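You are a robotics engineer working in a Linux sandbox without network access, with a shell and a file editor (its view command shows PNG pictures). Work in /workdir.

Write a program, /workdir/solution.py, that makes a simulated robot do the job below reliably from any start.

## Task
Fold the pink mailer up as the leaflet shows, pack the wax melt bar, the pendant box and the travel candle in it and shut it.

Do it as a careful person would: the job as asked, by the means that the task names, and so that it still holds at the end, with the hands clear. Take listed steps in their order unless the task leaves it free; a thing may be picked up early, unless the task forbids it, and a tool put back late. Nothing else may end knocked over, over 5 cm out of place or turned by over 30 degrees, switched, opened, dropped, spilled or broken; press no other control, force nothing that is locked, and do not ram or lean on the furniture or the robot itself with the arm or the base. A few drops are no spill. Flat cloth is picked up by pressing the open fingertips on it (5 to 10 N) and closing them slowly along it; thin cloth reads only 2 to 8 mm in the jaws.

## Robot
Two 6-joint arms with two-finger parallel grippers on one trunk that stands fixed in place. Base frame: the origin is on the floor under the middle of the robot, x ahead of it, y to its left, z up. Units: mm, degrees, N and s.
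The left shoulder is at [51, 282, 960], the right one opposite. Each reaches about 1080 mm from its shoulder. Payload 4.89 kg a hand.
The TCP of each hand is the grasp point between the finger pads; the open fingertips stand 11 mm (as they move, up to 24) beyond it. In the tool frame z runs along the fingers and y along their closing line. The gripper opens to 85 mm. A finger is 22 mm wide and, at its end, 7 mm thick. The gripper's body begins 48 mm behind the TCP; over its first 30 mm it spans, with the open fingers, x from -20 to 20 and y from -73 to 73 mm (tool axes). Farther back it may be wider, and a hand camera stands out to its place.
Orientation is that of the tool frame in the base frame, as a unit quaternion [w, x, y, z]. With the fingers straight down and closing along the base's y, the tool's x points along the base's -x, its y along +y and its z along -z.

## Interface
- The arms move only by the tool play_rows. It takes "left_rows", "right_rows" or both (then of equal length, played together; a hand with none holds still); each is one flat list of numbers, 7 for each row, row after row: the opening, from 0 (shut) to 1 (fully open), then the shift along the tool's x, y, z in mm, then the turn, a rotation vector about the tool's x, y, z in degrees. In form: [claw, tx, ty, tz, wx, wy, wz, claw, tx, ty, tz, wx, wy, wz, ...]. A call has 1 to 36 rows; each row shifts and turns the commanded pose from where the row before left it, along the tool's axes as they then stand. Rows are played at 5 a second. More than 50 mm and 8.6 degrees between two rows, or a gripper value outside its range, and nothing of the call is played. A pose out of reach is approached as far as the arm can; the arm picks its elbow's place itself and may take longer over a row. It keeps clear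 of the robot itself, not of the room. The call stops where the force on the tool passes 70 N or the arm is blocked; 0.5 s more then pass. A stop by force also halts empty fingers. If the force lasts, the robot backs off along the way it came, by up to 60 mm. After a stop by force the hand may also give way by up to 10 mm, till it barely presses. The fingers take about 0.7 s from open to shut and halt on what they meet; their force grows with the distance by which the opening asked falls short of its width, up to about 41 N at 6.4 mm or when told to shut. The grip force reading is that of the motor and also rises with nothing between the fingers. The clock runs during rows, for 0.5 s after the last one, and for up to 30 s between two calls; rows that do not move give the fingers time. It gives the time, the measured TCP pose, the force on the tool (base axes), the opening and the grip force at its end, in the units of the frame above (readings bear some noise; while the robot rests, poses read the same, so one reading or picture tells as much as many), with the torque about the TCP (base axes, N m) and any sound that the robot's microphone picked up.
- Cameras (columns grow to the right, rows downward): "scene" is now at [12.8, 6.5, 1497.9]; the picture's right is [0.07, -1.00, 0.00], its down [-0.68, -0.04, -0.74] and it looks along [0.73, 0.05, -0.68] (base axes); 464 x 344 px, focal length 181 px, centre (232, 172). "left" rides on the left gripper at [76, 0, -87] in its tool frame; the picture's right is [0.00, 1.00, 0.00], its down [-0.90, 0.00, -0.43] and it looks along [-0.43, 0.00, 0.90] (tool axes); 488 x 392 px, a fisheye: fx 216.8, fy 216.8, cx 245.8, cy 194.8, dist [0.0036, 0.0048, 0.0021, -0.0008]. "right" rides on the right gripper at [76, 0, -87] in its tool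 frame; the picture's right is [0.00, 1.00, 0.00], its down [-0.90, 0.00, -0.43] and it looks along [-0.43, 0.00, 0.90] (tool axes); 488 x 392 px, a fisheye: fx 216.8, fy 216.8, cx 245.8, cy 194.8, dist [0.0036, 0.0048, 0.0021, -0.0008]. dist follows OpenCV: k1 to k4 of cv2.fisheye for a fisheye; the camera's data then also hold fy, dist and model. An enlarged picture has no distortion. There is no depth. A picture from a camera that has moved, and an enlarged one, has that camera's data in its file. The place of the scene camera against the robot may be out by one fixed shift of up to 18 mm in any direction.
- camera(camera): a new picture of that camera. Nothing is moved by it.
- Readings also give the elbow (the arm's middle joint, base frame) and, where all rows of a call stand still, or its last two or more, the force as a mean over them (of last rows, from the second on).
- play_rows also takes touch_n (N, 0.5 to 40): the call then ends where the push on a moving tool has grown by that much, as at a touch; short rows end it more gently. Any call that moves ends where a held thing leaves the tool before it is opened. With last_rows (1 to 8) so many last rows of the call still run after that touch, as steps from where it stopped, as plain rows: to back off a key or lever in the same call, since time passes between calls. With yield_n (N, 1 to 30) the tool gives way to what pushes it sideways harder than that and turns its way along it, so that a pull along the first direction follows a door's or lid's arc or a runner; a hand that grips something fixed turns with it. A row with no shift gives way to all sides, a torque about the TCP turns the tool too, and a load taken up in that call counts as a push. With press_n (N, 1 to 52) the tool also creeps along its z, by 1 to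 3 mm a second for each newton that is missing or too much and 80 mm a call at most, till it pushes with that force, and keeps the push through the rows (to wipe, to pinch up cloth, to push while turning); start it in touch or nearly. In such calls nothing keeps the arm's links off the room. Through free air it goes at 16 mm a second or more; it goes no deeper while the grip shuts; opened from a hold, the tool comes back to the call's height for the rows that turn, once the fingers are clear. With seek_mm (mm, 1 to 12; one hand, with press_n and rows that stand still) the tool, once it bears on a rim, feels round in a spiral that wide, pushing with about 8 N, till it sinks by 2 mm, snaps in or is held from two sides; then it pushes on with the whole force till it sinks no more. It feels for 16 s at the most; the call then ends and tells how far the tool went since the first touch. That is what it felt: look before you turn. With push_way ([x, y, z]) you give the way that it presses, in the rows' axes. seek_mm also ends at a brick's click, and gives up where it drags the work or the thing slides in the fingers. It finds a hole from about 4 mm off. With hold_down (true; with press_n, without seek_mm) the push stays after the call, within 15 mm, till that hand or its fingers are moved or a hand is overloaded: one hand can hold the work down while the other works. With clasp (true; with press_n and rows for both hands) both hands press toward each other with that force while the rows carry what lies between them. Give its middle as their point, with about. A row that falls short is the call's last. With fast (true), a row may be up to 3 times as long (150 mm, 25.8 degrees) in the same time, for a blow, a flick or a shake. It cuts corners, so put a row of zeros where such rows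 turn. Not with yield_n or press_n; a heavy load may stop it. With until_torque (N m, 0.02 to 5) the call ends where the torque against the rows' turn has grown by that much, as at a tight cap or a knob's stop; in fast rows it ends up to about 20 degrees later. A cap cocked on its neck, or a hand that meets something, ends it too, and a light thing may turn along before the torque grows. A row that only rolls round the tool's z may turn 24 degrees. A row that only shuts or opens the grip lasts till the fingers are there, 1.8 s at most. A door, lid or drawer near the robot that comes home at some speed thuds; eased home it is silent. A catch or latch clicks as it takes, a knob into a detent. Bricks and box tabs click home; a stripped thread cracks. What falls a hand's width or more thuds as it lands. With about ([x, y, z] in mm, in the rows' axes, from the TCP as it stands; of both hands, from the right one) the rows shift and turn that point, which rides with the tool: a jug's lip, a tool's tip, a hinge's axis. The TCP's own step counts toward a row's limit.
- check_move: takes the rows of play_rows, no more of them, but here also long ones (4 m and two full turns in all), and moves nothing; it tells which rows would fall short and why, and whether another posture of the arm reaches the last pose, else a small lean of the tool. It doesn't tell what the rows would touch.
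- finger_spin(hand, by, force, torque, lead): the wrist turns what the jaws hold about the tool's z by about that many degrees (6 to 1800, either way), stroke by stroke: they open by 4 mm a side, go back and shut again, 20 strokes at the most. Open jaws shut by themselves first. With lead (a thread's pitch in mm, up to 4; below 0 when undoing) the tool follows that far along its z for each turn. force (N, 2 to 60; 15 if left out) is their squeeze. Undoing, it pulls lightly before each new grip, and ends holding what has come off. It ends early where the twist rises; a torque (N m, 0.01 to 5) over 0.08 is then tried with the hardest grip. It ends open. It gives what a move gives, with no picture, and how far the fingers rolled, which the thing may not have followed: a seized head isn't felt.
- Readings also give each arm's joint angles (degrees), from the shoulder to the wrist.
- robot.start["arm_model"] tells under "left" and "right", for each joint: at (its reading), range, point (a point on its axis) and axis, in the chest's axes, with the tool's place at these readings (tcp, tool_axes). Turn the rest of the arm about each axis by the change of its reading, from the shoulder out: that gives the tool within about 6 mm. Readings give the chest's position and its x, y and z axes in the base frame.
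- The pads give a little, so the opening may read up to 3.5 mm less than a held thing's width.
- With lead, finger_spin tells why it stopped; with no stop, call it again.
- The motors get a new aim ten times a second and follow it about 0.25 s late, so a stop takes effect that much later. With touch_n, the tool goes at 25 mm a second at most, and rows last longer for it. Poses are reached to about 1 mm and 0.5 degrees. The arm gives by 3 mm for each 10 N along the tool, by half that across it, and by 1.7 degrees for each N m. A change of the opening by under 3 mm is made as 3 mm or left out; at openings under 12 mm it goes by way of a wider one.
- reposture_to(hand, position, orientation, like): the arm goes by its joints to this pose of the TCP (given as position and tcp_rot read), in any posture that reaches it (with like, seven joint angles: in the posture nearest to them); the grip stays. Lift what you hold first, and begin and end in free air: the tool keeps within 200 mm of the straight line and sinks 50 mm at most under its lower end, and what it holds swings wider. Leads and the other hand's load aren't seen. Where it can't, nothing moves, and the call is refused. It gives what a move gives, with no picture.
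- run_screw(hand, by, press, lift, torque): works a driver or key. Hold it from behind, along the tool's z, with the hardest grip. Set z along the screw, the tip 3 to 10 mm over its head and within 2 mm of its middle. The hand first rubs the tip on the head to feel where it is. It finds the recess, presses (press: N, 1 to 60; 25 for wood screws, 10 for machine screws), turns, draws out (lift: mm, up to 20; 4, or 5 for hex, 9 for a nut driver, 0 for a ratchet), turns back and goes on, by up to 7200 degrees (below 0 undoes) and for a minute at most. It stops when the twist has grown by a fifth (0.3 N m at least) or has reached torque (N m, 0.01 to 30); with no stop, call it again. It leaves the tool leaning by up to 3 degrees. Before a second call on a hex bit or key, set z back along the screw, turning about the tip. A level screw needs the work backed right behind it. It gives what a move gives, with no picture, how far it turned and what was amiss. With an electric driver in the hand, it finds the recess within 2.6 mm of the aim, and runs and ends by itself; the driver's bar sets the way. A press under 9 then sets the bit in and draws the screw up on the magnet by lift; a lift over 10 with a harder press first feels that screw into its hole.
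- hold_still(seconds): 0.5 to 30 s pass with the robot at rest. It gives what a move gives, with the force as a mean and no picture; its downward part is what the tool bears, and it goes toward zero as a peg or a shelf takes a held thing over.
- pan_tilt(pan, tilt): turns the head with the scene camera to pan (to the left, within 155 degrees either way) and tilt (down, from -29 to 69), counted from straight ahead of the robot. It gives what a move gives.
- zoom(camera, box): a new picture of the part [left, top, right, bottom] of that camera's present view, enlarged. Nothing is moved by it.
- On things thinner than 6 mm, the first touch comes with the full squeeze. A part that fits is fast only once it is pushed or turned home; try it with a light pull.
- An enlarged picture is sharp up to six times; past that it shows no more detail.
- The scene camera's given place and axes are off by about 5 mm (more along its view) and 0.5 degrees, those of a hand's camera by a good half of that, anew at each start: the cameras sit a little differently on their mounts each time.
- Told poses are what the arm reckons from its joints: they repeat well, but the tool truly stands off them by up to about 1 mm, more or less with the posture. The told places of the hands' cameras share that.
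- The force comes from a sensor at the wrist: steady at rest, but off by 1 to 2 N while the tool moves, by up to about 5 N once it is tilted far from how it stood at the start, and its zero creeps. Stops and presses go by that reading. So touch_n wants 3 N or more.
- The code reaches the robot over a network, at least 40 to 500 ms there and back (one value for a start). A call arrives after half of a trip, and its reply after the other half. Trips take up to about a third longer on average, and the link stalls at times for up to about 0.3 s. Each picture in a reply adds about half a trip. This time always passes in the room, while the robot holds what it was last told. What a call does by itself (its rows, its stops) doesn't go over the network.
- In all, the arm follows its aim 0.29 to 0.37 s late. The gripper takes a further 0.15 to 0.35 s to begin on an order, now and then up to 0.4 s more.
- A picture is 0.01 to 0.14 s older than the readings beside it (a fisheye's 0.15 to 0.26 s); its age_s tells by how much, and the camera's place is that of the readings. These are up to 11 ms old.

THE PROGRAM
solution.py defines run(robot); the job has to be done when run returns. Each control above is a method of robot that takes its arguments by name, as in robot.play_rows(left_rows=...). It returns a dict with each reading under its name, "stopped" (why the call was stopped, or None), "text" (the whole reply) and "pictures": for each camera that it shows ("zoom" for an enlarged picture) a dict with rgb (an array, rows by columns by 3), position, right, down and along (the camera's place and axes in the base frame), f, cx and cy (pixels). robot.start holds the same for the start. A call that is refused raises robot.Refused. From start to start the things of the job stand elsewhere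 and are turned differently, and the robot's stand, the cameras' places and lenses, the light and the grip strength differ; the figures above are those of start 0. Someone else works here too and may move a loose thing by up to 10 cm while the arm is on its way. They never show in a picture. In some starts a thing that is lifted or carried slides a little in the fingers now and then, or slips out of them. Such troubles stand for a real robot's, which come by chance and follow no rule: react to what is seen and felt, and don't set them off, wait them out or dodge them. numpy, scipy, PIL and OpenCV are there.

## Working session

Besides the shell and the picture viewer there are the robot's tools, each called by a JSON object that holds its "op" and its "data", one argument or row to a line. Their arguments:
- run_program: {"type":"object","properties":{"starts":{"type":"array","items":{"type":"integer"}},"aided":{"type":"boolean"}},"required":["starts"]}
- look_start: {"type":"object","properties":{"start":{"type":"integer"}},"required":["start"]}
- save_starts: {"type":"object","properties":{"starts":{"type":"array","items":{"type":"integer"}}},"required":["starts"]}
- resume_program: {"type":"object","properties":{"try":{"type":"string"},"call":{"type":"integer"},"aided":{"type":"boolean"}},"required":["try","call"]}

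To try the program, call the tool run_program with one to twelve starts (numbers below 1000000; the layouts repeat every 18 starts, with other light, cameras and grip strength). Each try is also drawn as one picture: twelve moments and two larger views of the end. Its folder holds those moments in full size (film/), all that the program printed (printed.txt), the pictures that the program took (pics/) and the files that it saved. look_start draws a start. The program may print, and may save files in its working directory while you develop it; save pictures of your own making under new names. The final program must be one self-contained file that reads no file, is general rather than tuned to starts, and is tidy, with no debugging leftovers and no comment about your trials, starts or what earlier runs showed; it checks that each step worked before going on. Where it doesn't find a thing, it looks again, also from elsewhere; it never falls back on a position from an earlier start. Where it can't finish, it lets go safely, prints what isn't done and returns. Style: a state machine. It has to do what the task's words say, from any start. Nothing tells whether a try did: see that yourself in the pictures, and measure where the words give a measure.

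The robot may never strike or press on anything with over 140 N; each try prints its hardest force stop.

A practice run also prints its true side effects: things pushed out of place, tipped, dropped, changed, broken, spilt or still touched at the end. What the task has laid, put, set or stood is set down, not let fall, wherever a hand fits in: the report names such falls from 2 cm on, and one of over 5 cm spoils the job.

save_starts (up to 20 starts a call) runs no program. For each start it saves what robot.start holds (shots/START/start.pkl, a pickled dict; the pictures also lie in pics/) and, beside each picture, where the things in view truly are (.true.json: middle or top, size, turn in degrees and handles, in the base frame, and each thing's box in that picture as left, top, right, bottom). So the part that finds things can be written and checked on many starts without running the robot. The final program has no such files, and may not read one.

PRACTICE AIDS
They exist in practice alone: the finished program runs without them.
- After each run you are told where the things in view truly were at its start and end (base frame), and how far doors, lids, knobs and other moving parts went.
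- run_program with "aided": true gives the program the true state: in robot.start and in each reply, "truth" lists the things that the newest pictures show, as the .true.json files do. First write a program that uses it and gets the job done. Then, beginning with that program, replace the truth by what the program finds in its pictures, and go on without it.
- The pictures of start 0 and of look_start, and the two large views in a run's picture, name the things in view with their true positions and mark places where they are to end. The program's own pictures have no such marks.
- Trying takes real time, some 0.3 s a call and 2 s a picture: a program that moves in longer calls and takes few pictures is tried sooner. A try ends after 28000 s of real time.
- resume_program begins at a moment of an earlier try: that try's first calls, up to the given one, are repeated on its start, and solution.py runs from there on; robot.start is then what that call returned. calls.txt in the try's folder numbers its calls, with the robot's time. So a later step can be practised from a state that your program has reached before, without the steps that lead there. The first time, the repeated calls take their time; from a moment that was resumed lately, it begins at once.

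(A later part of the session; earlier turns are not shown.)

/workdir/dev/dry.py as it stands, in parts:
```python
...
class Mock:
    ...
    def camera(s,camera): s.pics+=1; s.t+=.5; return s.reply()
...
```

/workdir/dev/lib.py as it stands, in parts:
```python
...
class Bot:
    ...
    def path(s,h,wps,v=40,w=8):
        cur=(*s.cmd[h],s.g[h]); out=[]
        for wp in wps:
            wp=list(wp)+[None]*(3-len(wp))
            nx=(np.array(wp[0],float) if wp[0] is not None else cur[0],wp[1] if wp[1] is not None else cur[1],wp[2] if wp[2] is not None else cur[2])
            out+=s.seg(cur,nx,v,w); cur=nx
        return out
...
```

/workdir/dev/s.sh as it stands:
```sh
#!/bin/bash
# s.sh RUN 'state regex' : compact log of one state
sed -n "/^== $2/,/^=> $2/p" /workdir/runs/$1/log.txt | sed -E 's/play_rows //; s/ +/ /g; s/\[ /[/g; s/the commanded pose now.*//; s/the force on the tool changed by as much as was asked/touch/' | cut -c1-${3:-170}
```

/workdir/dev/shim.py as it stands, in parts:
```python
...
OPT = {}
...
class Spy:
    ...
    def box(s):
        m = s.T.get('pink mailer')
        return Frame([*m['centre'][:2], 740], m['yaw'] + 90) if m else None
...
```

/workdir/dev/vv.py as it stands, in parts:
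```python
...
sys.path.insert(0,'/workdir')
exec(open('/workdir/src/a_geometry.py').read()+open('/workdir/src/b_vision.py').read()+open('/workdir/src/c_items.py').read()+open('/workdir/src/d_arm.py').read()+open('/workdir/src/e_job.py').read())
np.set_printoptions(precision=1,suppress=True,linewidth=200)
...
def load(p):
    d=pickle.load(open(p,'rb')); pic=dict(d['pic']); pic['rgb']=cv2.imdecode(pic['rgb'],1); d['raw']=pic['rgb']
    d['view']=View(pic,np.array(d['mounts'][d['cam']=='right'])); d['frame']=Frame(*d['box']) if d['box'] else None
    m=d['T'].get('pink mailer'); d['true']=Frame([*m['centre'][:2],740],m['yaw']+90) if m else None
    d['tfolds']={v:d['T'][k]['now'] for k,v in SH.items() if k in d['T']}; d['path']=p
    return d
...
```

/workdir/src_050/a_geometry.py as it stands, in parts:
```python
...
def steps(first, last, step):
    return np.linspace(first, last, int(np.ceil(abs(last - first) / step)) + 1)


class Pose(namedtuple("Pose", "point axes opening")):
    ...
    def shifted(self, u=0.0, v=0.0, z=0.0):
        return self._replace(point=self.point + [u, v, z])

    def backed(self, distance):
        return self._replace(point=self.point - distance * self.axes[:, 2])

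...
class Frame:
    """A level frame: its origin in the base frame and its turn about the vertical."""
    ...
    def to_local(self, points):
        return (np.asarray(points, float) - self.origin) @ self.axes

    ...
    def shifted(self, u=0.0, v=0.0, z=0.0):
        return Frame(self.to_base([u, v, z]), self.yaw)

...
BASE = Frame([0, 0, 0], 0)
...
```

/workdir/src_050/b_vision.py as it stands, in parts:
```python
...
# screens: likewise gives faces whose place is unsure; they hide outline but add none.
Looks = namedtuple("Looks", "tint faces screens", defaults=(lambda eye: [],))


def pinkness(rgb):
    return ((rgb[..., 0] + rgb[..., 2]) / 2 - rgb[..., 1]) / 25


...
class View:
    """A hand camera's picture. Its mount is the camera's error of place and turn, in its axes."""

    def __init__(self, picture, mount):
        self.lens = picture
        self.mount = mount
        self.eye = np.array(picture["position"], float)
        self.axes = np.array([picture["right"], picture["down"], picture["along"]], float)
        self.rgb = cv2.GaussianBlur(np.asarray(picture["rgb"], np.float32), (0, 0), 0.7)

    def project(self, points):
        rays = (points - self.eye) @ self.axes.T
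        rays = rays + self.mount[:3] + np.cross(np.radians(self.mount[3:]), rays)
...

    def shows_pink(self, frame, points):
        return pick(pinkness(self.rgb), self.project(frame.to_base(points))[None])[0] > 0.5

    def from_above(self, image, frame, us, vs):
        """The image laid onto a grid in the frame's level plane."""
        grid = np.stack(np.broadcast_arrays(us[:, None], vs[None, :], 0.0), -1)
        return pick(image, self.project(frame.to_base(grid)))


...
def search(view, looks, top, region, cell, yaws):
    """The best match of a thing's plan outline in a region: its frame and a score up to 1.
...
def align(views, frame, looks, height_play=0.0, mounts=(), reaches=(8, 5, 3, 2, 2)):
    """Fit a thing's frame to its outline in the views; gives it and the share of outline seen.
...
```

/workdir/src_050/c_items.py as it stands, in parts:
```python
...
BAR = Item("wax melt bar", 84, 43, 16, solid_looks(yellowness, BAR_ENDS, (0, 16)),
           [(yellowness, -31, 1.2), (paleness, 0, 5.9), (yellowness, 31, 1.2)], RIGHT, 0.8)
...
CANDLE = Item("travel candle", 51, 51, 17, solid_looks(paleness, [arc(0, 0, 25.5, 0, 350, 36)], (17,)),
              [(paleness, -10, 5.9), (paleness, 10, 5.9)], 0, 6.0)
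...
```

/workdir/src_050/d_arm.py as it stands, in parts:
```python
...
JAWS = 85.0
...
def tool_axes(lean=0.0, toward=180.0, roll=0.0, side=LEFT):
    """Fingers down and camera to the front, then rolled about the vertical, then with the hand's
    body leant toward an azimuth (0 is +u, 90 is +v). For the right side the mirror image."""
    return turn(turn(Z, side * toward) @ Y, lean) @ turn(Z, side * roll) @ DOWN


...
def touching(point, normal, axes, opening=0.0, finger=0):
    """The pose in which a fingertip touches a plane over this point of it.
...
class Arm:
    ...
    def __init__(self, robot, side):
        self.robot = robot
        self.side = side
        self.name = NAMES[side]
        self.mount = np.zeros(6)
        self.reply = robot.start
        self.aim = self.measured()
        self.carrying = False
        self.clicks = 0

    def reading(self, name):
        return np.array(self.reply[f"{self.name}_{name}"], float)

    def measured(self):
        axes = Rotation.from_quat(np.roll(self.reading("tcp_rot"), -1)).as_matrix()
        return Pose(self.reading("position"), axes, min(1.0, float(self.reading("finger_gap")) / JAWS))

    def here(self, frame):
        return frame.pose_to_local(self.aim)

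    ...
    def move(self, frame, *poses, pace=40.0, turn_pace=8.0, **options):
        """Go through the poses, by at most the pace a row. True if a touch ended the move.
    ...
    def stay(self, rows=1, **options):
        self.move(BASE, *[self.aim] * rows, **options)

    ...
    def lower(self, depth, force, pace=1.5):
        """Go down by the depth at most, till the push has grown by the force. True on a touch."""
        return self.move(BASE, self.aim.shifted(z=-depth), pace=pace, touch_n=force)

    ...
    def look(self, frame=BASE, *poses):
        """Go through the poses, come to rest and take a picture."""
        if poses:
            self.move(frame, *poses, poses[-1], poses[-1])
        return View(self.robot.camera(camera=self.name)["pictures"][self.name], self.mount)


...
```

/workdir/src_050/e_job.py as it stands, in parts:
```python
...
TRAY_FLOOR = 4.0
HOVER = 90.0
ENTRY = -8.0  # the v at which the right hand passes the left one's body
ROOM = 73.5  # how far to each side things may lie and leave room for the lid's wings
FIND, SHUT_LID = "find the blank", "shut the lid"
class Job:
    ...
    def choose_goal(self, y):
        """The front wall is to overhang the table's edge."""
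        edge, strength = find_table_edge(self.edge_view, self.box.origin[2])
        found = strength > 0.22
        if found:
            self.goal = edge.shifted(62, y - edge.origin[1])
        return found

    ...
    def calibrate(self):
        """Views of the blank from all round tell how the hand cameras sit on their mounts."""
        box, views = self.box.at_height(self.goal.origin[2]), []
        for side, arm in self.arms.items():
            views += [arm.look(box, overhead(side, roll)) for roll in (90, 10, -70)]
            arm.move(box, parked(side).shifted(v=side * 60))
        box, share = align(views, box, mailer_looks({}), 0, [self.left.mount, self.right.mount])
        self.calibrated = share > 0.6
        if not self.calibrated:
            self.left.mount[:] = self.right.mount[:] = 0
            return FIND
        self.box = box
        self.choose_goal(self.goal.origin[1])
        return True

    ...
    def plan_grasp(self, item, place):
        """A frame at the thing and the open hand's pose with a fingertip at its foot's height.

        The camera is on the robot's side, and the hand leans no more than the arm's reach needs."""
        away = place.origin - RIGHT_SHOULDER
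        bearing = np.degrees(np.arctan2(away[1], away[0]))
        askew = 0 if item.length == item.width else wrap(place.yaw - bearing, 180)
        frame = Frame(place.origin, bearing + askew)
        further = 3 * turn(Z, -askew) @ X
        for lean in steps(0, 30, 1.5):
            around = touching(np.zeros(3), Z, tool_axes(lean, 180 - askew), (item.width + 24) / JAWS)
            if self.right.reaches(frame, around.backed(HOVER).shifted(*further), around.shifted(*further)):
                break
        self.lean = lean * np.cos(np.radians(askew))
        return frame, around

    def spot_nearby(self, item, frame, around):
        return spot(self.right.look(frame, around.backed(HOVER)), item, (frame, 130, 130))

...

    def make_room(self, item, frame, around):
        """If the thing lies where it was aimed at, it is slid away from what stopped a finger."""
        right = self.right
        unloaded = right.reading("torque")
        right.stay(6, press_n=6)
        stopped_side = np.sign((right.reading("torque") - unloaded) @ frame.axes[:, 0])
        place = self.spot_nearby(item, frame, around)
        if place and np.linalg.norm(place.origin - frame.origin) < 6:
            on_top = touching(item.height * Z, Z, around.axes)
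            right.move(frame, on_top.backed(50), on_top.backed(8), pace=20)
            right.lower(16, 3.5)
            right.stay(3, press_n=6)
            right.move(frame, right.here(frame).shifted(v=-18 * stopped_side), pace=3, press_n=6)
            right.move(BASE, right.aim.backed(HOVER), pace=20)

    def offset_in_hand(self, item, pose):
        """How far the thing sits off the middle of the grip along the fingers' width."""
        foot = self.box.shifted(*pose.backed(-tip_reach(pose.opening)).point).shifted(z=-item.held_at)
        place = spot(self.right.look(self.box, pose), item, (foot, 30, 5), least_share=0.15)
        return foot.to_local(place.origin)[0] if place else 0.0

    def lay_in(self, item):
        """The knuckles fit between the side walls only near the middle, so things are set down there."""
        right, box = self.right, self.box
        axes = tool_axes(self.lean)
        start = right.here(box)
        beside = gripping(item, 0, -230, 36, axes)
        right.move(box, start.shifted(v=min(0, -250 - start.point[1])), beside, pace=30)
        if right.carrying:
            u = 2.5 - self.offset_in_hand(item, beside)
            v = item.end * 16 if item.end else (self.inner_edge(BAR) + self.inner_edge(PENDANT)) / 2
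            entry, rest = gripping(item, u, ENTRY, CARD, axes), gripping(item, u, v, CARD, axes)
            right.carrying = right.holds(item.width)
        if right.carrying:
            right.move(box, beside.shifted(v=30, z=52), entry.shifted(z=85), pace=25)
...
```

View /workdir/view/ends051.png

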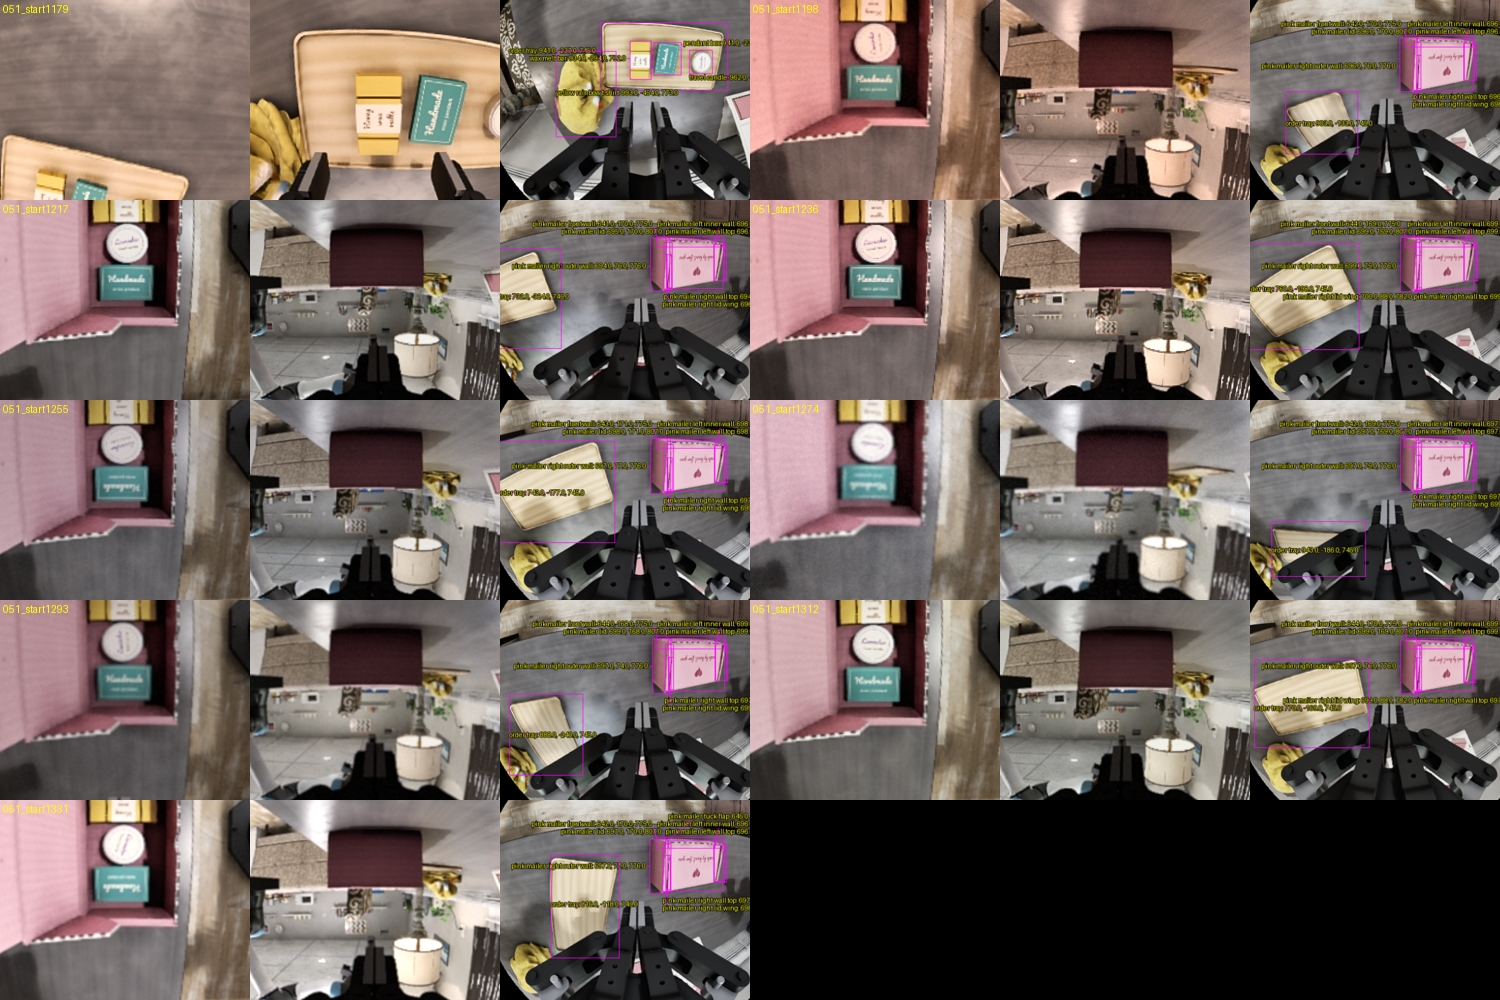

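{"op": "run_program", "data": {
  "starts": [1179],
  "aided": true
}}

```text
start 1179: the program ran to its end; ended at 483 s after 169 calls; force stops 0; side effects: order mailer left side is still touched; order mailer left roll is still touched; order melts is still touched; picture: runs/052_start1179/film.png
truly, at the start (base frame, mm): pink mailer middle [754.0, 175.0, 741.0], turned -85.0 degrees; wax melt bar middle [932.0, -257.0, 752.0], turned 169.0 degrees; pink mailer inside top [758.0, 176.0, 743.0], turned -85.0 degrees; pendant box middle [953.0, -175.0, 752.0], turned 162.0 degrees; travel candle middle [974.0, -93.0, 752.0], turned 172.0 degrees; pink mailer left front ear middle [658.0, 281.0, 741.0], turned to -0.0 degrees (shut 90.0, open 0.0); pink mailer front wall middle [666.0, 168.0, 741.0], turned to 0.0 degrees (shut 90.0, open 0.0); pink mailer left outer wall middle [743.0, 302.0, 741.0], turned to -0.0 degrees (shut 90.0, open 0.0); pink mailer left wall top middle [739.0, 339.0, 741.0], turned to 0.0 degrees (shut 90.0, open 0.0); pink mailer left inner wall middle [736.0, 376.0, 741.0], turned to 0.0 degrees (shut 90.0, open 0.0); pink mailer left back ear middle [830.0, 296.0, 741.0], turned to 0.0 degrees (shut 90.0, open 0.0); pink mailer right front ear middle [677.0, 54.0, 741.0], turned to -0.0 degrees (shut 90.0, open 0.0); pink mailer back wall middle [842.0, 183.0, 741.0], turned to -0.0 degrees (shut 90.0, open 0.0); pink mailer right outer wall middle [765.0, 48.0, 741.0], turned to -0.0 degrees (shut 90.0, open 0.0); pink mailer right wall top middle [768.0, 11.0, 741.0], turned to 0.0 degrees (shut 90.0, open 0.0); pink mailer right back ear middle [850.0, 69.0, 741.0], turned to 0.0 degrees (shut 90.0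, open 0.0)
truly, at the end (base frame, mm): pink mailer middle [694.0, 169.0, 742.0], turned -90.0 degrees; wax melt bar middle [932.0, -256.0, 786.0], turned 169.0 degrees; pink mailer inside top [698.0, 169.0, 743.0], turned -90.0 degrees; pendant box middle [953.0, -175.0, 752.0], turned 162.0 degrees; travel candle middle [974.0, -93.0, 752.0], turned 172.0 degrees; pink mailer left wall top middle [695.0, 259.0, 810.0], turned to 88.0 degrees (shut 90.0, open 0.0); pink mailer left outer wall middle [695.0, 262.0, 776.0], turned to 89.6 degrees (shut 90.0, open 0.0); pink mailer left inner wall middle [695.0, 255.0, 776.0], turned to 91.4 degrees (shut 90.0, open 0.0); pink mailer left lid wing middle [761.0, 276.0, 860.0], turned to 0.0 degrees (shut 90.0, open 0.0); order tray middle [953.0, -175.0, 745.0], turned 166.0 degrees; pink mailer front wall middle [640.0, 169.0, 775.0], turned to 90.0 degrees (shut 90.0, open 0.0); pink mailer back wall middle [749.0, 169.0, 776.0], turned to 89.4 degrees (shut 90.0, open 0.0); pink mailer lid middle [760.0, 169.0, 861.0], turned to -11.9 degrees (shut 90.0, open 0.0); pink mailer tuck flap middle [778.0, 169.0, 942.0], turned to -0.2 degrees (shut 90.0, open 0.0); pink mailer right wall top middle [694.0, 79.0, 810.0], turned to 87.8 degrees (shut 90.0, open 0.0); pink mailer right inner wall middle [694.0, 82.0, 776.0], turned to 91.6 degrees (shut 90.0, open 0.0)
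truly, parts that move: pink mailer left front ear turns from 90 (shut) to 0 (open) degrees: -0 at the start, -0 to 155.6 on the way, 89.5 at the end; pink mailer front wall turns from 90 (shut) to 0 (open) degrees: 0 at the start, -3 to 90 on the way, 90 at the end; pink mailer left outer wall turns from 90 (shut) to 0 (open) degrees: -0 at the start, -0 to 90.4 on the way, 89.6 at the end; pink mailer left wall top turns from 90 (shut) to 0 (open) degrees: 0 at the start, 0 to 99.2 on the way, 88 at the end; pink mailer left inner wall turns from 90 (shut) to 0 (open) degrees: 0 at the start, 0 to 110.5 on the way, 91.4 at the end; pink mailer left back ear turns from 90 (shut) to 0 (open) degrees: 0 at the start, -72 to 160.8 on the way, 89.5 at the end; pink mailer right front ear turns from 90 (shut) to 0 (open) degrees: -0 at the start, -0 to 153.9 on the way, 89.5 at the end; pink mailer back wall turns from 90 (shut) to 0 (open) degrees: -0 at the start, -0.3 to 159.3 on the way, 89.4 at the end
The mailer is folded, packed and shut.
```

```bash
cd /workdir; grep -n '^==' runs/052_start1179/log.txt | tail -2; sed -n 150,215p runs/051_start1179/calls.txt | awk '{printf "%s:%s:%s ", $1,$2,substr($4,1,4)}'; echo; python3 - <<'EOF'
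import glob
from PIL import Image, ImageDraw
pics=sorted(glob.glob('/workdir/runs/051_start1179/pics/*right.png'))[-19:]
print([p[-13:-10] for p in pics])
pics=pics[:12]
out=Image.new('RGB',(4*300,3*230))
for k,p in enumerate(pics):
    out.paste(Image.open(p).crop((100,90,400,320)),((k%4)*300,(k//4)*230)); ImageDraw.Draw(out).text(((k%4)*300+3,(k//4)*230+3),p[-13:],fill=(255,0,0))
out.save('/workdir/view/a.png')
EOF
```

```text
206:== set the box on the table (after call 145)
220:== take the wax melt bar (after call 156)
150:454.0:play 151:456.1:play 152:457.6:play 153:459.4:play 154:460.9:play 155:463.5:play 156:466.8:play 157:469.1:play 158:469.3:came 159:469.9:chec 160:472.2:play 161:472.5:came 162:475.1:play 163:475.4:came 164:476.0:chec 165:478.3:play 166:478.6:came 167:479.1:chec 168:480.6:play 169:482.8:play 170:484.9:play 171:486.6:play 172:486.9:came 173:489.4:play 174:489.7:came 175:490.3:chec 176:492.6:play 177:492.9:came 178:493.4:chec 179:494.9:play 180:497.3:play 181:499.4:play 182:501.1:play 183:501.4:came 184:503.4:play 185:505.9:play 186:507.4:play 187:509.5:play 188:511.4:play 189:513.8:play 190:514.1:came 191:514.7:chec 192:517.1:play 193:517.4:came 194:518.0:chec 195:519.5:play 196:521.9:play 197:524.0:play 198:525.7:play 199:526.0:came 200:527.9:play 201:530.3:play 202:531.9:play 203:533.9:play 204:535.9:play 205:538.2:play 206:538.5:came 207:539.1:chec 208:541.4:play 209:541.7:came 210:542.2:chec 211:543.7:play 212:546.1:play 213:548.2:play 214:549.9:play 215:550.1:came 
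['144', '155', '197', '200', '202', '206', '212', '214', '217', '223', '231', '234', '240', '248', '251', '257', '265', '268', '274']
```

View /workdir/view/a.png

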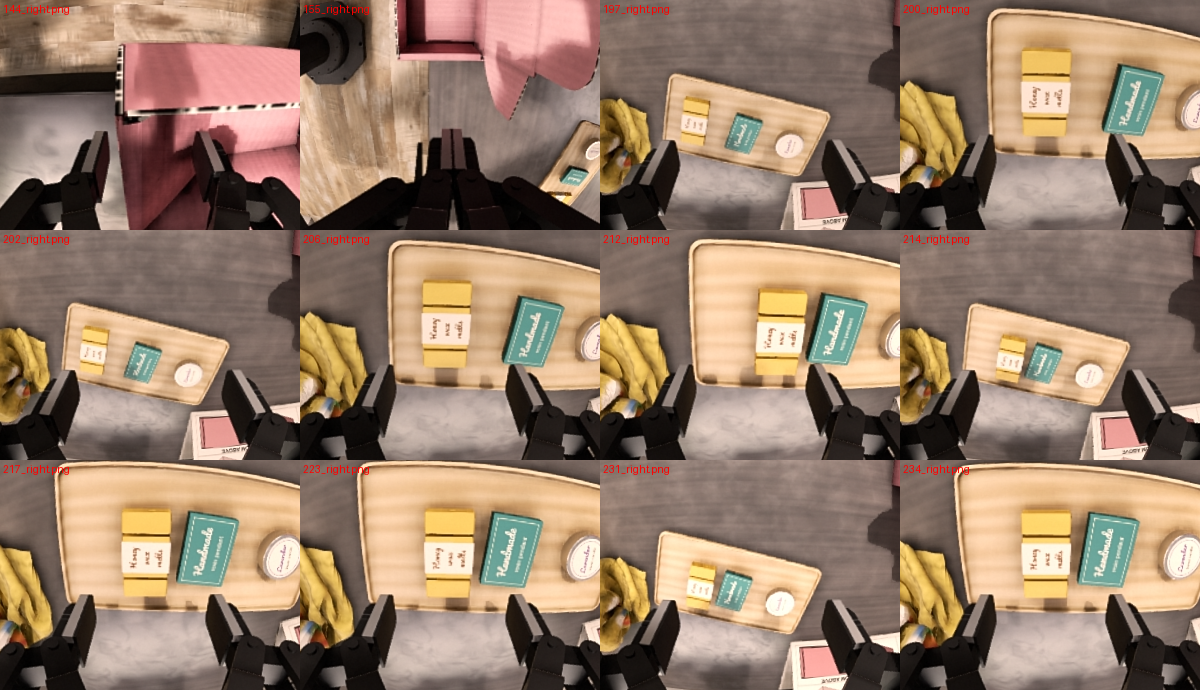

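```bash
cd /workdir; cat > dev/tk.py <<'EOF'
import sys,json,pickle,glob
import numpy as np
exec(open('/workdir/src/main.txt').read())
from PIL import Image
np.set_printoptions(precision=2,suppress=True)
def loadpic(p,mount):
    j=json.load(open(p[:-3]+'json')); j['rgb']=np.array(Image.open(p).convert('RGB')); return View(j,mount)
def detail(view,item,region):
    yaws = [0] if item.length == item.width else steps(-90, 84, 6)
    place, score = search(view, item.looks, item.height, region, 2.5, yaws)
    place, share = align([view], place, item.looks, 0.5, reaches=(6, 4, 3, 2))
    top, patch = place.shifted(z=item.height), steps(-6, 6, 2)
    return place.origin, round(place.yaw,1), round(score,2), round(share,2), np.array([np.median(view.from_above(t(view.rgb), top, u + patch, 2 * patch)) for t,u,l in item.marks]), np.median(view.from_above(view.rgb, top, patch, 2*patch),(0,1))
if __name__=='__main__':
    d=pickle.load(open('/workdir/runs/052_start1179/s156.pkl','rb')); m=d['arms'][1][1]
    for n in (197,200,202,206,212,217):
        v=loadpic(f'/workdir/runs/051_start1179/pics/{n}_right.png',m)
        print(n,*detail(v,BAR,(Frame([932,-257,744],0),130,130)))
EOF
python3 dev/tk.py
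```

```text
197 [ 931.83 -254.76  743.92] -10.4 0.84 0.77 [2.62 6.06 2.45] [242.01 212.42 191.43]
200 [ 932.96 -256.65  743.49] -11.1 0.9 0.76 [2.91 5.88 2.58] [237.53 205.2  183.48]
202 [ 931.1  -255.05  743.91] -10.3 0.83 0.78 [2.65 6.27 2.49] [247.9  223.17 201.29]
206 [ 932.95 -256.69  743.51] -11.0 0.9 0.75 [2.89 6.03 2.57] [240.38 211.27 189.8 ]
212 [ 947.34 -231.05  743.69] -12.8 0.93 0.67 [3.   6.51 2.64] [248.25 230.51 207.09]
217 [ 947.9  -230.09  743.75] -12.2 0.9 0.71 [2.94 6.28 2.64] [244.53 221.87 198.68]
```

```bash
cd /workdir; cat > dev/tc.py <<'EOF'
exec(open('/workdir/dev/tk.py').read().split("if __name__")[0])
import os
from multiprocessing import Pool
def one(r):
    out=[]; pink=None
    for p in sorted(glob.glob(r+'/pics/*right.png')):
        v=loadpic(p,np.zeros(6))
        if pink is None and v.eye[1]>0 and int(os.path.basename(p)[:3])<45:
            rgb=v.rgb; m=pinkness(rgb)>0.5
            if m.sum()>3000: pink=np.median(rgb[m],0)
        if v.eye[1]>60 or v.eye[2]>1130 or v.axes[2][2]>-0.6 or int(os.path.basename(p)[:3])<170: continue
        c=v.eye+v.axes[2]*(744-v.eye[2])/v.axes[2][2]
        far=v.eye[2]>1000
        for it in (BAR,CANDLE):
            o,yaw,score,share,marks,col=detail(v,it,(Frame([c[0],c[1],744],0),*((250,250) if far else (120,120))))
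            if score>0.5 and share>0.4 and o[1]<40 and (it is CANDLE or marks[0]>1.2): out.append((p,it.name,far,o,yaw,score,share,marks,col))
    return r,pink,out
if __name__=='__main__':
    runs=[r for k in ('041','043','047','050','051') for r in sorted(glob.glob(f'/workdir/runs/{k}_start*'))]
    with Pool(2) as P: res=P.map(one,runs)
    pickle.dump(res,open('/workdir/dev/tc.pkl','wb'))
EOF
time OMP_NUM_THREADS=1 python3 dev/tc.py; python3 - <<'EOF'
import pickle,numpy as np
np.set_printoptions(precision=2,suppress=True)
res=pickle.load(open('/workdir/dev/tc.pkl','rb'))
rows=[]
for r,pink,out in res:
    b=[o for o in out if o[1].startswith('wax')]; c=[o for o in out if o[1].startswith('tra') and o[6]>0.8]
    if not b or not c or pink is None: print(r[-14:],len(b),len(c),pink); continue
    cc=np.median([o[8] for o in c],0)
    rows.append((np.log(cc[0]/cc[2]),r.split('_')[-1][5:],f"pinkRB {np.log(pink[0]/pink[2]):.2f} label {min(o[7][1] for o in b):.1f} cand {min(o[7].min() for o in c):.1f} sc {min(o[5] for o in c):.2f}"))
rows.sort()
for x in rows[:4]+rows[len(rows)//2:len(rows)//2+2]+rows[-8:]: print(f'{x[0]:.2f}',x[1],x[2])
print(len(rows))
EOF
```

```text
s/043_start225 0 0 [203.77 172.88 185.06]
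s/047_start502 0 0 [215.34 183.4  194.57]
-0.09 1274 pinkRB -0.01 label 7.7 cand 8.0 sc 0.90
-0.08 246 pinkRB -0.05 label 7.9 cand 7.9 sc 0.77
-0.06 1160 pinkRB 0.05 label 7.3 cand 7.6 sc 0.97
-0.06 148 pinkRB 0.05 label 7.3 cand 7.5 sc 0.82
0.00 400 pinkRB 0.11 label 6.9 cand 7.5 sc 0.92
0.00 67 pinkRB 0.12 label 6.9 cand 7.0 sc 0.98
0.03 360 pinkRB 0.15 label 6.7 cand 7.3 sc 0.98
0.04 1331 pinkRB 0.14 label 6.4 cand 6.8 sc 0.98
0.04 479 pinkRB 0.16 label 6.6 cand 7.1 sc 0.98
0.07 1217 pinkRB 0.22 label 6.2 cand 6.9 sc 0.97
0.08 1141 pinkRB 0.20 label 5.3 cand 6.9 sc 0.94
0.12 128 pinkRB 0.26 label 6.2 cand 6.6 sc 0.96
0.14 1179 pinkRB 0.31 label 5.8 cand 6.4 sc 0.96
0.14 1236 pinkRB 0.26 label 6.3 cand 6.5 sc 0.93
42
real	0m59.386s
user	1m50.403s
sys	0m0.739s
```

```bash
cd /workdir; python3 - <<'EOF'
import pickle,numpy as np
np.set_printoptions(precision=3,suppress=True)
res=pickle.load(open('/workdir/dev/tc.pkl','rb'))
P=np.array([p/p.mean() for r,p,o in res if p is not None]); print(np.median(P,0),P.min(0),P.max(0))
N=np.median(P,0)
def pale(rgb):
    w=(rgb[0]-rgb[1:].mean())/(rgb[0]+25); return max(1.5*np.log(rgb.min()+25)-8*abs(w+0.1),5.3)
L=[];C=[]
for r,p,out in res:
    g=N/(p/p.mean())
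    for o in out:
        (L if o[1].startswith('wax') else C).append((round(pale(o[8]*g),2),round(pale(o[8]),2),o[5],o[6],o[0][14:-10],o[3].round().tolist()))
for A in (L,C):
    A.sort(); print(len(A),np.percentile([a[0] for a in A],[5,50,95]),np.percentile([a[1] for a in A],[5,50,95]))
    for a in A[:7]: print(*a)
EOF
```

```text
[1.097 0.925 0.978] [1.013 0.904 0.888] [1.208 0.941 1.066]
119 [6.468 7.12  7.515] [5.923 7.    7.514]
5.3 5.3 0.51 0.47 047_start459/pics/232 [1010.0, -418.0, 744.0]
5.3 5.3 0.52 0.52 050_start1141/pics/279 [1017.0, -422.0, 744.0]
5.3 5.3 0.52 0.56 051_start1293/pics/236 [1036.0, -429.0, 744.0]
5.3 5.3 0.53 0.58 051_start1293/pics/270 [1036.0, -428.0, 744.0]
5.3 5.3 0.56 0.46 041_start98/pics/278 [986.0, -416.0, 744.0]
6.27 6.61 0.52 0.55 043_start285/pics/251 [777.0, -244.0, 744.0]
6.49 6.42 0.92 0.78 051_start1331/pics/200 [734.0, -96.0, 744.0]
249 [6.968 7.48  7.806] [6.7  7.51 7.79]
6.2 6.15 0.54 0.56 050_start1065/pics/246 [725.0, -111.0, 744.0]
6.2 6.43 0.62 0.54 051_start1312/pics/251 [758.0, -85.0, 744.0]
6.5 6.63 0.54 0.41 050_start1103/pics/263 [781.0, -80.0, 744.0]
6.5 7.26 0.63 0.46 043_start246/pics/256 [735.0, -118.0, 744.0]
6.7 6.7 0.71 0.42 043_start266/pics/219 [739.0, -45.0, 744.0]
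6.81 6.98 0.96 0.83 050_start1122/pics/253 [687.0, -137.0, 744.0]
6.82 6.75 0.98 1.0 051_start1331/pics/235 [898.0, -141.0, 744.0]
```

```bash
cd /workdir; python3 - <<'EOF'
def rep(p,a,b):
    s=open(p).read(); assert s.count(a)==1,(p,a); open(p,'w').write(s.replace(a,b))
rep('src/b_vision.py','''    """A hand camera's picture. Its mount is the camera's error of place and turn, in its axes."""

    def __init__(self, picture, mount):
''','''    """A hand camera's picture, freed of its colour cast.

    mount: the camera's error of place and turn, in its own axes."""

    def __init__(self, picture, mount, cast):
''')
rep('src/b_vision.py','''        self.rgb = cv2.GaussianBlur(np.asarray(picture["rgb"], np.float32), (0, 0), 0.7)
''','''        self.rgb = cv2.GaussianBlur(np.float32(picture["rgb"] / cast), (0, 0), 0.7)
''')
rep('src/b_vision.py','''    def shows_pink(self, frame, points):
''','''    def colour_cast(self):
        """What is left of the cast, judged by the pink card."""
        card = np.median(self.rgb[pinkness(self.rgb) > 0.5], 0)
        return card / card.mean() / PINK

    def shows_pink(self, frame, points):
''')
rep('src/b_vision.py','''defaults=(lambda eye: [],))
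''','''defaults=(lambda eye: [],))
PINK = np.array([1.097, 0.925, 0.978])  # the card's red, green and blue in white light
''')
rep('src/d_arm.py','''        self.mount = np.zeros(6)
''','''        self.mount = np.zeros(6)
        self.cast = np.ones(3)
''')
rep('src/d_arm.py','''        return View(self.robot.camera(camera=self.name)["pictures"][self.name], self.mount)
''','''        picture = self.robot.camera(camera=self.name)["pictures"][self.name]
        return View(picture, self.mount, self.cast)
''')
rep('src/e_job.py','''        """Views of the blank from all round tell how the hand cameras sit on their mounts."""
''','''        """Views of the blank from all round tell how the hand cameras sit and how they tint."""
''')
rep('src/e_job.py','''        self.box = box
        self.choose_goal(self.goal.origin[1])
''','''        self.left.cast *= views[0].colour_cast()
        self.right.cast *= views[3].colour_cast()
        self.box = box
        self.choose_goal(self.goal.origin[1])
''')
s=open('src/e_job.py').read()
old=s[s.index('    def make_room'):s.index('    def offset_in_hand')]
new='''    def make_room(self, item, frame, around):
        """If the thing lies where it was aimed at, it is moved away from what stopped a finger."""
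        right = self.right
        unloaded = right.reading("torque")
        right.stay(6, press_n=6)
        away = -np.sign((right.reading("torque") - unloaded) @ frame.axes[:, 0])
        place = self.spot_nearby(item, frame, around)
        if place and np.linalg.norm(place.origin - frame.origin) < 6:
            frame = Frame(place.origin, frame.yaw)
            if not self.push_from_gap(item, frame, around, away):
                self.slide_by_top(item, frame, around, away)
            right.move(BASE, right.aim.backed(HOVER), pace=20)

    def push_from_gap(self, item, frame, around, away):
        """A fingertip feels for the gap beside the thing and pushes from there."""
        for clearance in (2, 0.5, 3.5, -1, 5):
            level_with_top = around.shifted(0, away * (CLEARANCE - clearance), item.height)
            self.right.move(frame, level_with_top.shifted(z=12), pace=20)
            in_gap = not self.right.move(frame, level_with_top.shifted(z=-5), pace=1.5, touch_n=3)
            if in_gap:
                self.right.move(frame, level_with_top.shifted(0, away * 16, -5), pace=3)
                return True
            self.right.move(frame, self.right.here(frame).shifted(z=8), pace=4)
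        return False

    def slide_by_top(self, item, frame, around, away):
        """The press is light, or the tray would slide along."""
        right, on_top = self.right, touching(item.height * Z, Z, around.axes)
        right.move(frame, on_top.backed(50), on_top.backed(8), pace=20)
        right.lower(16, 3)
        right.stay(3, press_n=2)
        right.move(frame, right.here(frame).shifted(v=away * 14), pace=3, press_n=2)

'''
open('src/e_job.py','w').write(s.replace(old,new))
rep('src/e_job.py','''HOVER = 90.0
''','''HOVER = 90.0
CLEARANCE = 12.0  # between a thing and each open finger
''')
rep('src/e_job.py','''        for lean in steps(0, 30, 1.5):
            around = touching(np.zeros(3), Z, tool_axes(lean, 180 - askew), (item.width + 24) / JAWS)
''','''        opening = (item.width + 2 * CLEARANCE) / JAWS
        for lean in steps(0, 30, 1.5):
            around = touching(np.zeros(3), Z, tool_axes(lean, 180 - askew), opening)
''')
EOF
cat > /tmp/diag.py <<'EOF'
_tray=Spy.items; Spy.items=lambda s: _tray(s)+(' tray'+str(s.box().to_local(s.T['order tray']['centre']).round()) if 'order tray' in s.T and s.box() else '')
def setup(job):
    job.right.aim=job.right.measured(); job.right.cast[:]=np.array([1.208,0.904,0.888])/PINK
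OPT.update(resume='/workdir/runs/052_start1179/s156.pkl',first='take the wax melt bar',last='take the wax melt bar',setup=setup)
EOF
dev/build.sh shim "$(cat /tmp/diag.py)"
```

```text
1499 solution.py
```

{"op": "resume_program", "data": {
  "try": "051_start1179",
  "call": 172,
  "aided": true
}}

```text
start 1179: the program ran to its end; ended at 554 s after 43 calls; force stops 0; side effects: order mailer left side is still touched; order mailer left roll is still touched; order melts is still touched; picture: runs/053_start1179/film.png
truly, at the start (base frame, mm): pink mailer middle [754.0, 175.0, 741.0], turned -85.0 degrees; wax melt bar middle [932.0, -257.0, 752.0], turned 169.0 degrees; pink mailer inside top [758.0, 176.0, 743.0], turned -85.0 degrees; pendant box middle [953.0, -175.0, 752.0], turned 162.0 degrees; travel candle middle [974.0, -93.0, 752.0], turned 172.0 degrees; pink mailer left front ear middle [658.0, 281.0, 741.0], turned to -0.0 degrees (shut 90.0, open 0.0); pink mailer front wall middle [666.0, 168.0, 741.0], turned to 0.0 degrees (shut 90.0, open 0.0); pink mailer left outer wall middle [743.0, 302.0, 741.0], turned to -0.0 degrees (shut 90.0, open 0.0); pink mailer left wall top middle [739.0, 339.0, 741.0], turned to 0.0 degrees (shut 90.0, open 0.0); pink mailer left inner wall middle [736.0, 376.0, 741.0], turned to 0.0 degrees (shut 90.0, open 0.0); pink mailer left back ear middle [830.0, 296.0, 741.0], turned to 0.0 degrees (shut 90.0, open 0.0); pink mailer right front ear middle [677.0, 54.0, 741.0], turned to -0.0 degrees (shut 90.0, open 0.0); pink mailer back wall middle [842.0, 183.0, 741.0], turned to -0.0 degrees (shut 90.0, open 0.0); pink mailer right outer wall middle [765.0, 48.0, 741.0], turned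 to -0.0 degrees (shut 90.0, open 0.0); pink mailer right wall top middle [768.0, 11.0, 741.0], turned to 0.0 degrees (shut 90.0, open 0.0); pink mailer right back ear middle [850.0, 69.0, 741.0], turned to 0.0 degrees (shut 90.0, open 0.0)
truly, at the end (base frame, mm): pink mailer middle [695.0, 170.0, 742.0], turned -90.0 degrees; wax melt bar middle [943.0, -256.0, 786.0], turned 168.0 degrees; pink mailer inside top [699.0, 170.0, 743.0], turned -90.0 degrees; pendant box middle [954.0, -175.0, 752.0], turned 162.0 degrees; travel candle middle [975.0, -93.0, 752.0], turned 172.0 degrees; pink mailer left wall top middle [695.0, 260.0, 810.0], turned to 88.1 degrees (shut 90.0, open 0.0); pink mailer left outer wall middle [695.0, 264.0, 776.0], turned to 89.6 degrees (shut 90.0, open 0.0); pink mailer left inner wall middle [695.0, 257.0, 776.0], turned to 91.3 degrees (shut 90.0, open 0.0); pink mailer left front ear middle [665.0, 260.0, 774.0], turned to 89.5 degrees (shut 90.0, open 0.0); pink mailer left back ear middle [725.0, 260.0, 774.0], turned to 89.5 degrees (shut 90.0, open 0.0); pink mailer left lid wing middle [761.0, 277.0, 860.0], turned to 0.0 degrees (shut 90.0, open 0.0); order tray middle [954.0, -175.0, 745.0], turned 166.0 degrees; pink mailer front wall middle [641.0, 170.0, 775.0], turned to 90.1 degrees (shut 90.0, open 0.0); pink mailer back wall middle [749.0, 170.0, 776.0], turned to 89.4 degrees (shut 90.0, open 0.0); pink mailer lid middle [761.0, 170.0, 861.0], turned to -11.8 degrees (shut 90.0, open 0.0); pink mailer tuck flap middle [779.0, 170.0, 941.0], turned to -0.2 degrees (shut 90.0, open 0.0)
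truly, parts that move: pink mailer left front ear turns from 90 (shut) to 0 (open) degrees: -0 at the start, -0 to 155.8 on the way, 89.5 at the end; pink mailer front wall turns from 90 (shut) to 0 (open) degrees: 0 at the start, -3 to 90.2 on the way, 90.1 at the end; pink mailer left outer wall turns from 90 (shut) to 0 (open) degrees: -0 at the start, -0 to 90.4 on the way, 89.6 at the end; pink mailer left wall top turns from 90 (shut) to 0 (open) degrees: 0 at the start, 0 to 99.3 on the way, 88.1 at the end; pink mailer left inner wall turns from 90 (shut) to 0 (open) degrees: 0 at the start, 0 to 108.5 on the way, 91.3 at the end; pink mailer left back ear turns from 90 (shut) to 0 (open) degrees: 0 at the start, -71.9 to 158.4 on the way, 89.5 at the end; pink mailer right front ear turns from 90 (shut) to 0 (open) degrees: -0 at the start, -0 to 153.7 on the way, 89.5 at the end; pink mailer back wall turns from 90 (shut) to 0 (open) degrees: -0 at the start, -0.3 to 159.2 on the way, 89.4 at the end
Did not manage to take the wax melt bar (try 1).
Did not manage to take the wax melt bar (try 2).
The mailer is folded, packed and shut.
```

```bash
cd /workdir; dev/s.sh 053_start1179 'take the wax' 400 | grep -v 'search\|check_move\|camera' | sed -E 's/candle\[[^]]*\][-0-9]+t[0-9]+//' | cut -c1-175 | head -40
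```

```text
== take the wax melt bar (after call 156)
 157 489s r 7r tips[129.9 -339.6 229.4] F[0. 0. -1.3] gap 85.3 grip 0 | melt[253. -401. 12.]-13t0 box[259. -345. 12.]-18t0  tray[259. -345. 5.]
 align [946.9 -228.9 744. ] -12.0 moved [3.1 -0.9 0. ] share 0.79
 160 493s r 7r tips[250.8 -398.4 93.5] F[-0.8 -0.1 -0.5] gap 67.3 grip 0 | melt[253. -401. 12.]-13t0 box[259. -345. 12.]-18t0  tray[259. -345. 5.]
 align [947.7 -230.2 743.6] -12.3 moved [1.3 1.1 -0.4] share 0.72
 163 495s r 3r tips[251.7 -399.9 39.1] F[-0.5 0. -0.8] gap 67.3 grip 0 | melt[253. -401. 12.]-13t0 box[259. -345. 12.]-18t0  tray[259. -345. 5.]
 164 497s r 8r tips[251.8 -399.3 20.4] F[-0.3 -0.7 1.4] gap 67.7 grip 0 touch_n=6 | melt[253. -401. 12.]-13t0 box[259. -345. 12.]-18t0  tray[259. -345. 5.] stopped in row 8 (r
 165 499s r 6r tips[251.8 -399.5 19.8] F[-0.4 0.4 5.8] gap 68.0 grip 2 press_n=6 | melt[252. -401. 12.]-13t0 box[258. -345. 12.]-18t0  tray[258. -345. 5.]
 166 501s r 4r tips[251.3 -399.3 91.3] F[0.1 -0.1 -1.1] gap 67.3 grip 0 | melt[252. -401. 12.]-13t0 box[258. -345. 12.]-18t0  tray[258. -345. 5.]
 align [948. -230.6 743.5] -12.3 moved [2.8 -1. -0.5] share 0.74
 168 503s r 4r tips[249.7 -410.6 33.1] F[-0.5 0. -0.8] gap 67.3 grip 0 | melt[252. -401. 12.]-13t0 box[258. -345. 12.]-18t0  tray[258. -345. 5.]
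 169 507s r 12r tips[249.3 -410.7 15.6] F[-0.4 0. -0.7] gap 67.3 grip 0 touch_n=3 | melt[252. -401. 12.]-13t0 box[258. -345. 12.]-18t0  tray[258. -345. 5.]
 170 509s r 6r tips[246. -425.6 16.5] F[0.4 0.3 -1. ] gap 67.3 grip 0 | melt[250. -414. 12.]-12t0 box[258. -345. 12.]-18t0  tray[258. -345. 5.]
 171 511s r 5r tips[246.5 -425.3 105.7] F[-0.3 0.4 -1.6] gap 67.3 grip 0 | melt[250. -414. 12.]-12t0 box[258. -345. 12.]-18t0  tray[258. -345. 5.]
=> take the wax melt bar: False 511s real 50 melt[250. -414. 12.]-12t0 box[258. -345. 12.]-18t0  tray[258. -345. 5.] box [695. 170.] 0 z742 t0 err [-0.6 -1.8 0. ] 0.3
== take the wax melt bar (after call 171)
 172 513s r 7r tips[129.8 -340.6 230.7] F[0.2 -0.1 -1.3] gap 85.3 grip 0 | melt[250. -414. 12.]-12t0 box[258. -345. 12.]-18t0  tray[258. -345. 5.]
 align [944.2 -241.7 744. ] -11.4 moved [2.8 -1.2 -0. ] share 0.79
 175 516s r 7r tips[247.3 -411.1 95. ] F[-0.3 0.2 -0.6] gap 67.3 grip 0 | melt[250. -414. 12.]-12t0 box[258. -345. 12.]-18t0  tray[258. -345. 5.]
 align [945.2 -243.1 743.6] -11.9 moved [1.4 1. -0.4] share 0.71
 178 519s r 3r tips[248.8 -412.8 39.2] F[-0.1 -0.3 -0.6] gap 67.3 grip 0 | melt[250. -414. 12.]-12t0 box[258. -345. 12.]-18t0  tray[258. -345. 5.]
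 179 521s r 8r tips[249.2 -412.2 14.4] F[0.2 0.1 0.4] gap 67.7 grip 0 touch_n=6 | melt[250. -414. 12.]-12t0 box[259. -345. 12.]-18t0  tray[259. -345. 5.] stopped in row 8 (rig
 180 523s r 6r tips[249.3 -412.4 13.5] F[-1.3 -0.4 5.6] gap 67.7 grip 2 press_n=6 | melt[250. -414. 12.]-12t0 box[259. -345. 12.]-18t0  tray[259. -345. 5.]
 181 525s r 5r tips[248.2 -412.6 92.3] F[-0.5 -0.2 -0.9] gap 67.3 grip 0 | melt[250. -414. 12.]-12t0 box[259. -345. 12.]-18t0  tray[259. -345. 5.]
 align [945.9 -243.2 743.6] -12.3 moved [3.2 -0.6 -0.5] share 0.75
 183 528s r 4r tips[246.9 -422. 32.1] F[-0.2 0. -0.2] gap 67.3 grip 0 | melt[250. -414. 12.]-12t0 box[259. -345. 12.]-18t0  tray[259. -345. 5.]
 184 531s r 12r tips[247.3 -422.2 15.3] F[-0.3 0.2 -0.3] gap 67.3 grip 0 touch_n=3 | melt[250. -414. 12.]-12t0 box[259. -345. 12.]-18t0  tray[259. -345. 5.]
 185 533s r 6r tips[243.8 -438.5 15.5] F[-0.4 0.5 -1. ] gap 67.3 grip 0 | melt[247. -427. 12.]-12t0 box[259. -345. 12.]-18t0  tray[259. -345. 5.]
 186 535s r 5r tips[243.9 -438.2 105.2] F[-0.3 -0.1 -1.5] gap 67.3 grip 0 | melt[247. -427. 12.]-12t0 box[259. -345. 12.]-18t0  tray[259. -345. 5.]
=> take the wax melt bar: False 535s real 102 melt[247. -427. 12.]-12t0 box[259. -345. 12.]-18t0  tray[259. -345. 5.] box [695. 170.] 0 z742 t0 err [-0.6 -1.8 0. ] 0.3
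== take the wax melt bar (after call 186)
 187 537s r 7r tips[130.5 -340.5 230.4] F[0. -0.4 -0.9] gap 85.3 grip 0 | melt[247. -427. 12.]-12t0 box[259. -345. 12.]-18t0  tray[259. -345. 5.]
 align [941.6 -254.2 744. ] -11.7 moved [2.6 -1.2 -0. ] share 0.80
 190 540s r 7r tips[245.2 -423.1 94. ] F[-0.2 0.3 -1.1] gap 67.3 grip 0 | melt[247. -427. 12.]-12t0 box[259. -345. 12.]-18t0  tray[259. -345. 5.]
 align [943. -256.2 743.6] -11.6 moved [1.9 0.4 -0.4] share 0.71
 193 543s r 3r tips[246.3 -425.6 39.4] F[0.3 0.2 -0.7] gap 67.3 grip 0 | melt[247. -427. 12.]-12t0 box[259. -345. 12.]-18t0  tray[259. -345. 5.]
 194 545s r 8r tips[246.5 -425.1 8.7] F[-0.3 -0.2 -0.2] gap 67.3 grip 0 touch_n=6 | melt[247. -427. 12.]-12t0 box[259. -345. 12.]-18t0  tray[259. -345. 5.]
 195 548s r 11r tips[246.3 -425.8 4.3] F[-0.7 0.1 -0.5] gap 67.3 grip 1 touch_n=3.5 | melt[247. -427. 12.]-12t0 box[259. -345. 12.]-18t0  tray[259. -345. 5.] stopped in row 8 
 196 549s r 1r tips[247.7 -424.6 10.5] F[-0.2 -0.3 -1.4] gap 67.3 grip 0 | melt[247. -427. 12.]-12t0 box[259. -345. 12.]-18t0  tray[259. -345. 5.]
 197 550s r 1r tips[246.6 -425.2 5.1] F[-0.7 0.2 0.7] gap 42.8 grip 18 | melt[247. -425. 12.]-12t0 box[259. -345. 12.]-18t0  tray[259. -345. 5.]
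```

```bash
cd /workdir; sed -i 's/level_with_top.shifted(0, away \* 16, -5)/level_with_top.shifted(0, away * 22, -5)/' src/e_job.py; dev/build.sh shim "$(cat /tmp/diag.py)" "Job.push_from_gap=lambda *a: False" "TRIES=3"
```

```text
1501 solution.py
```

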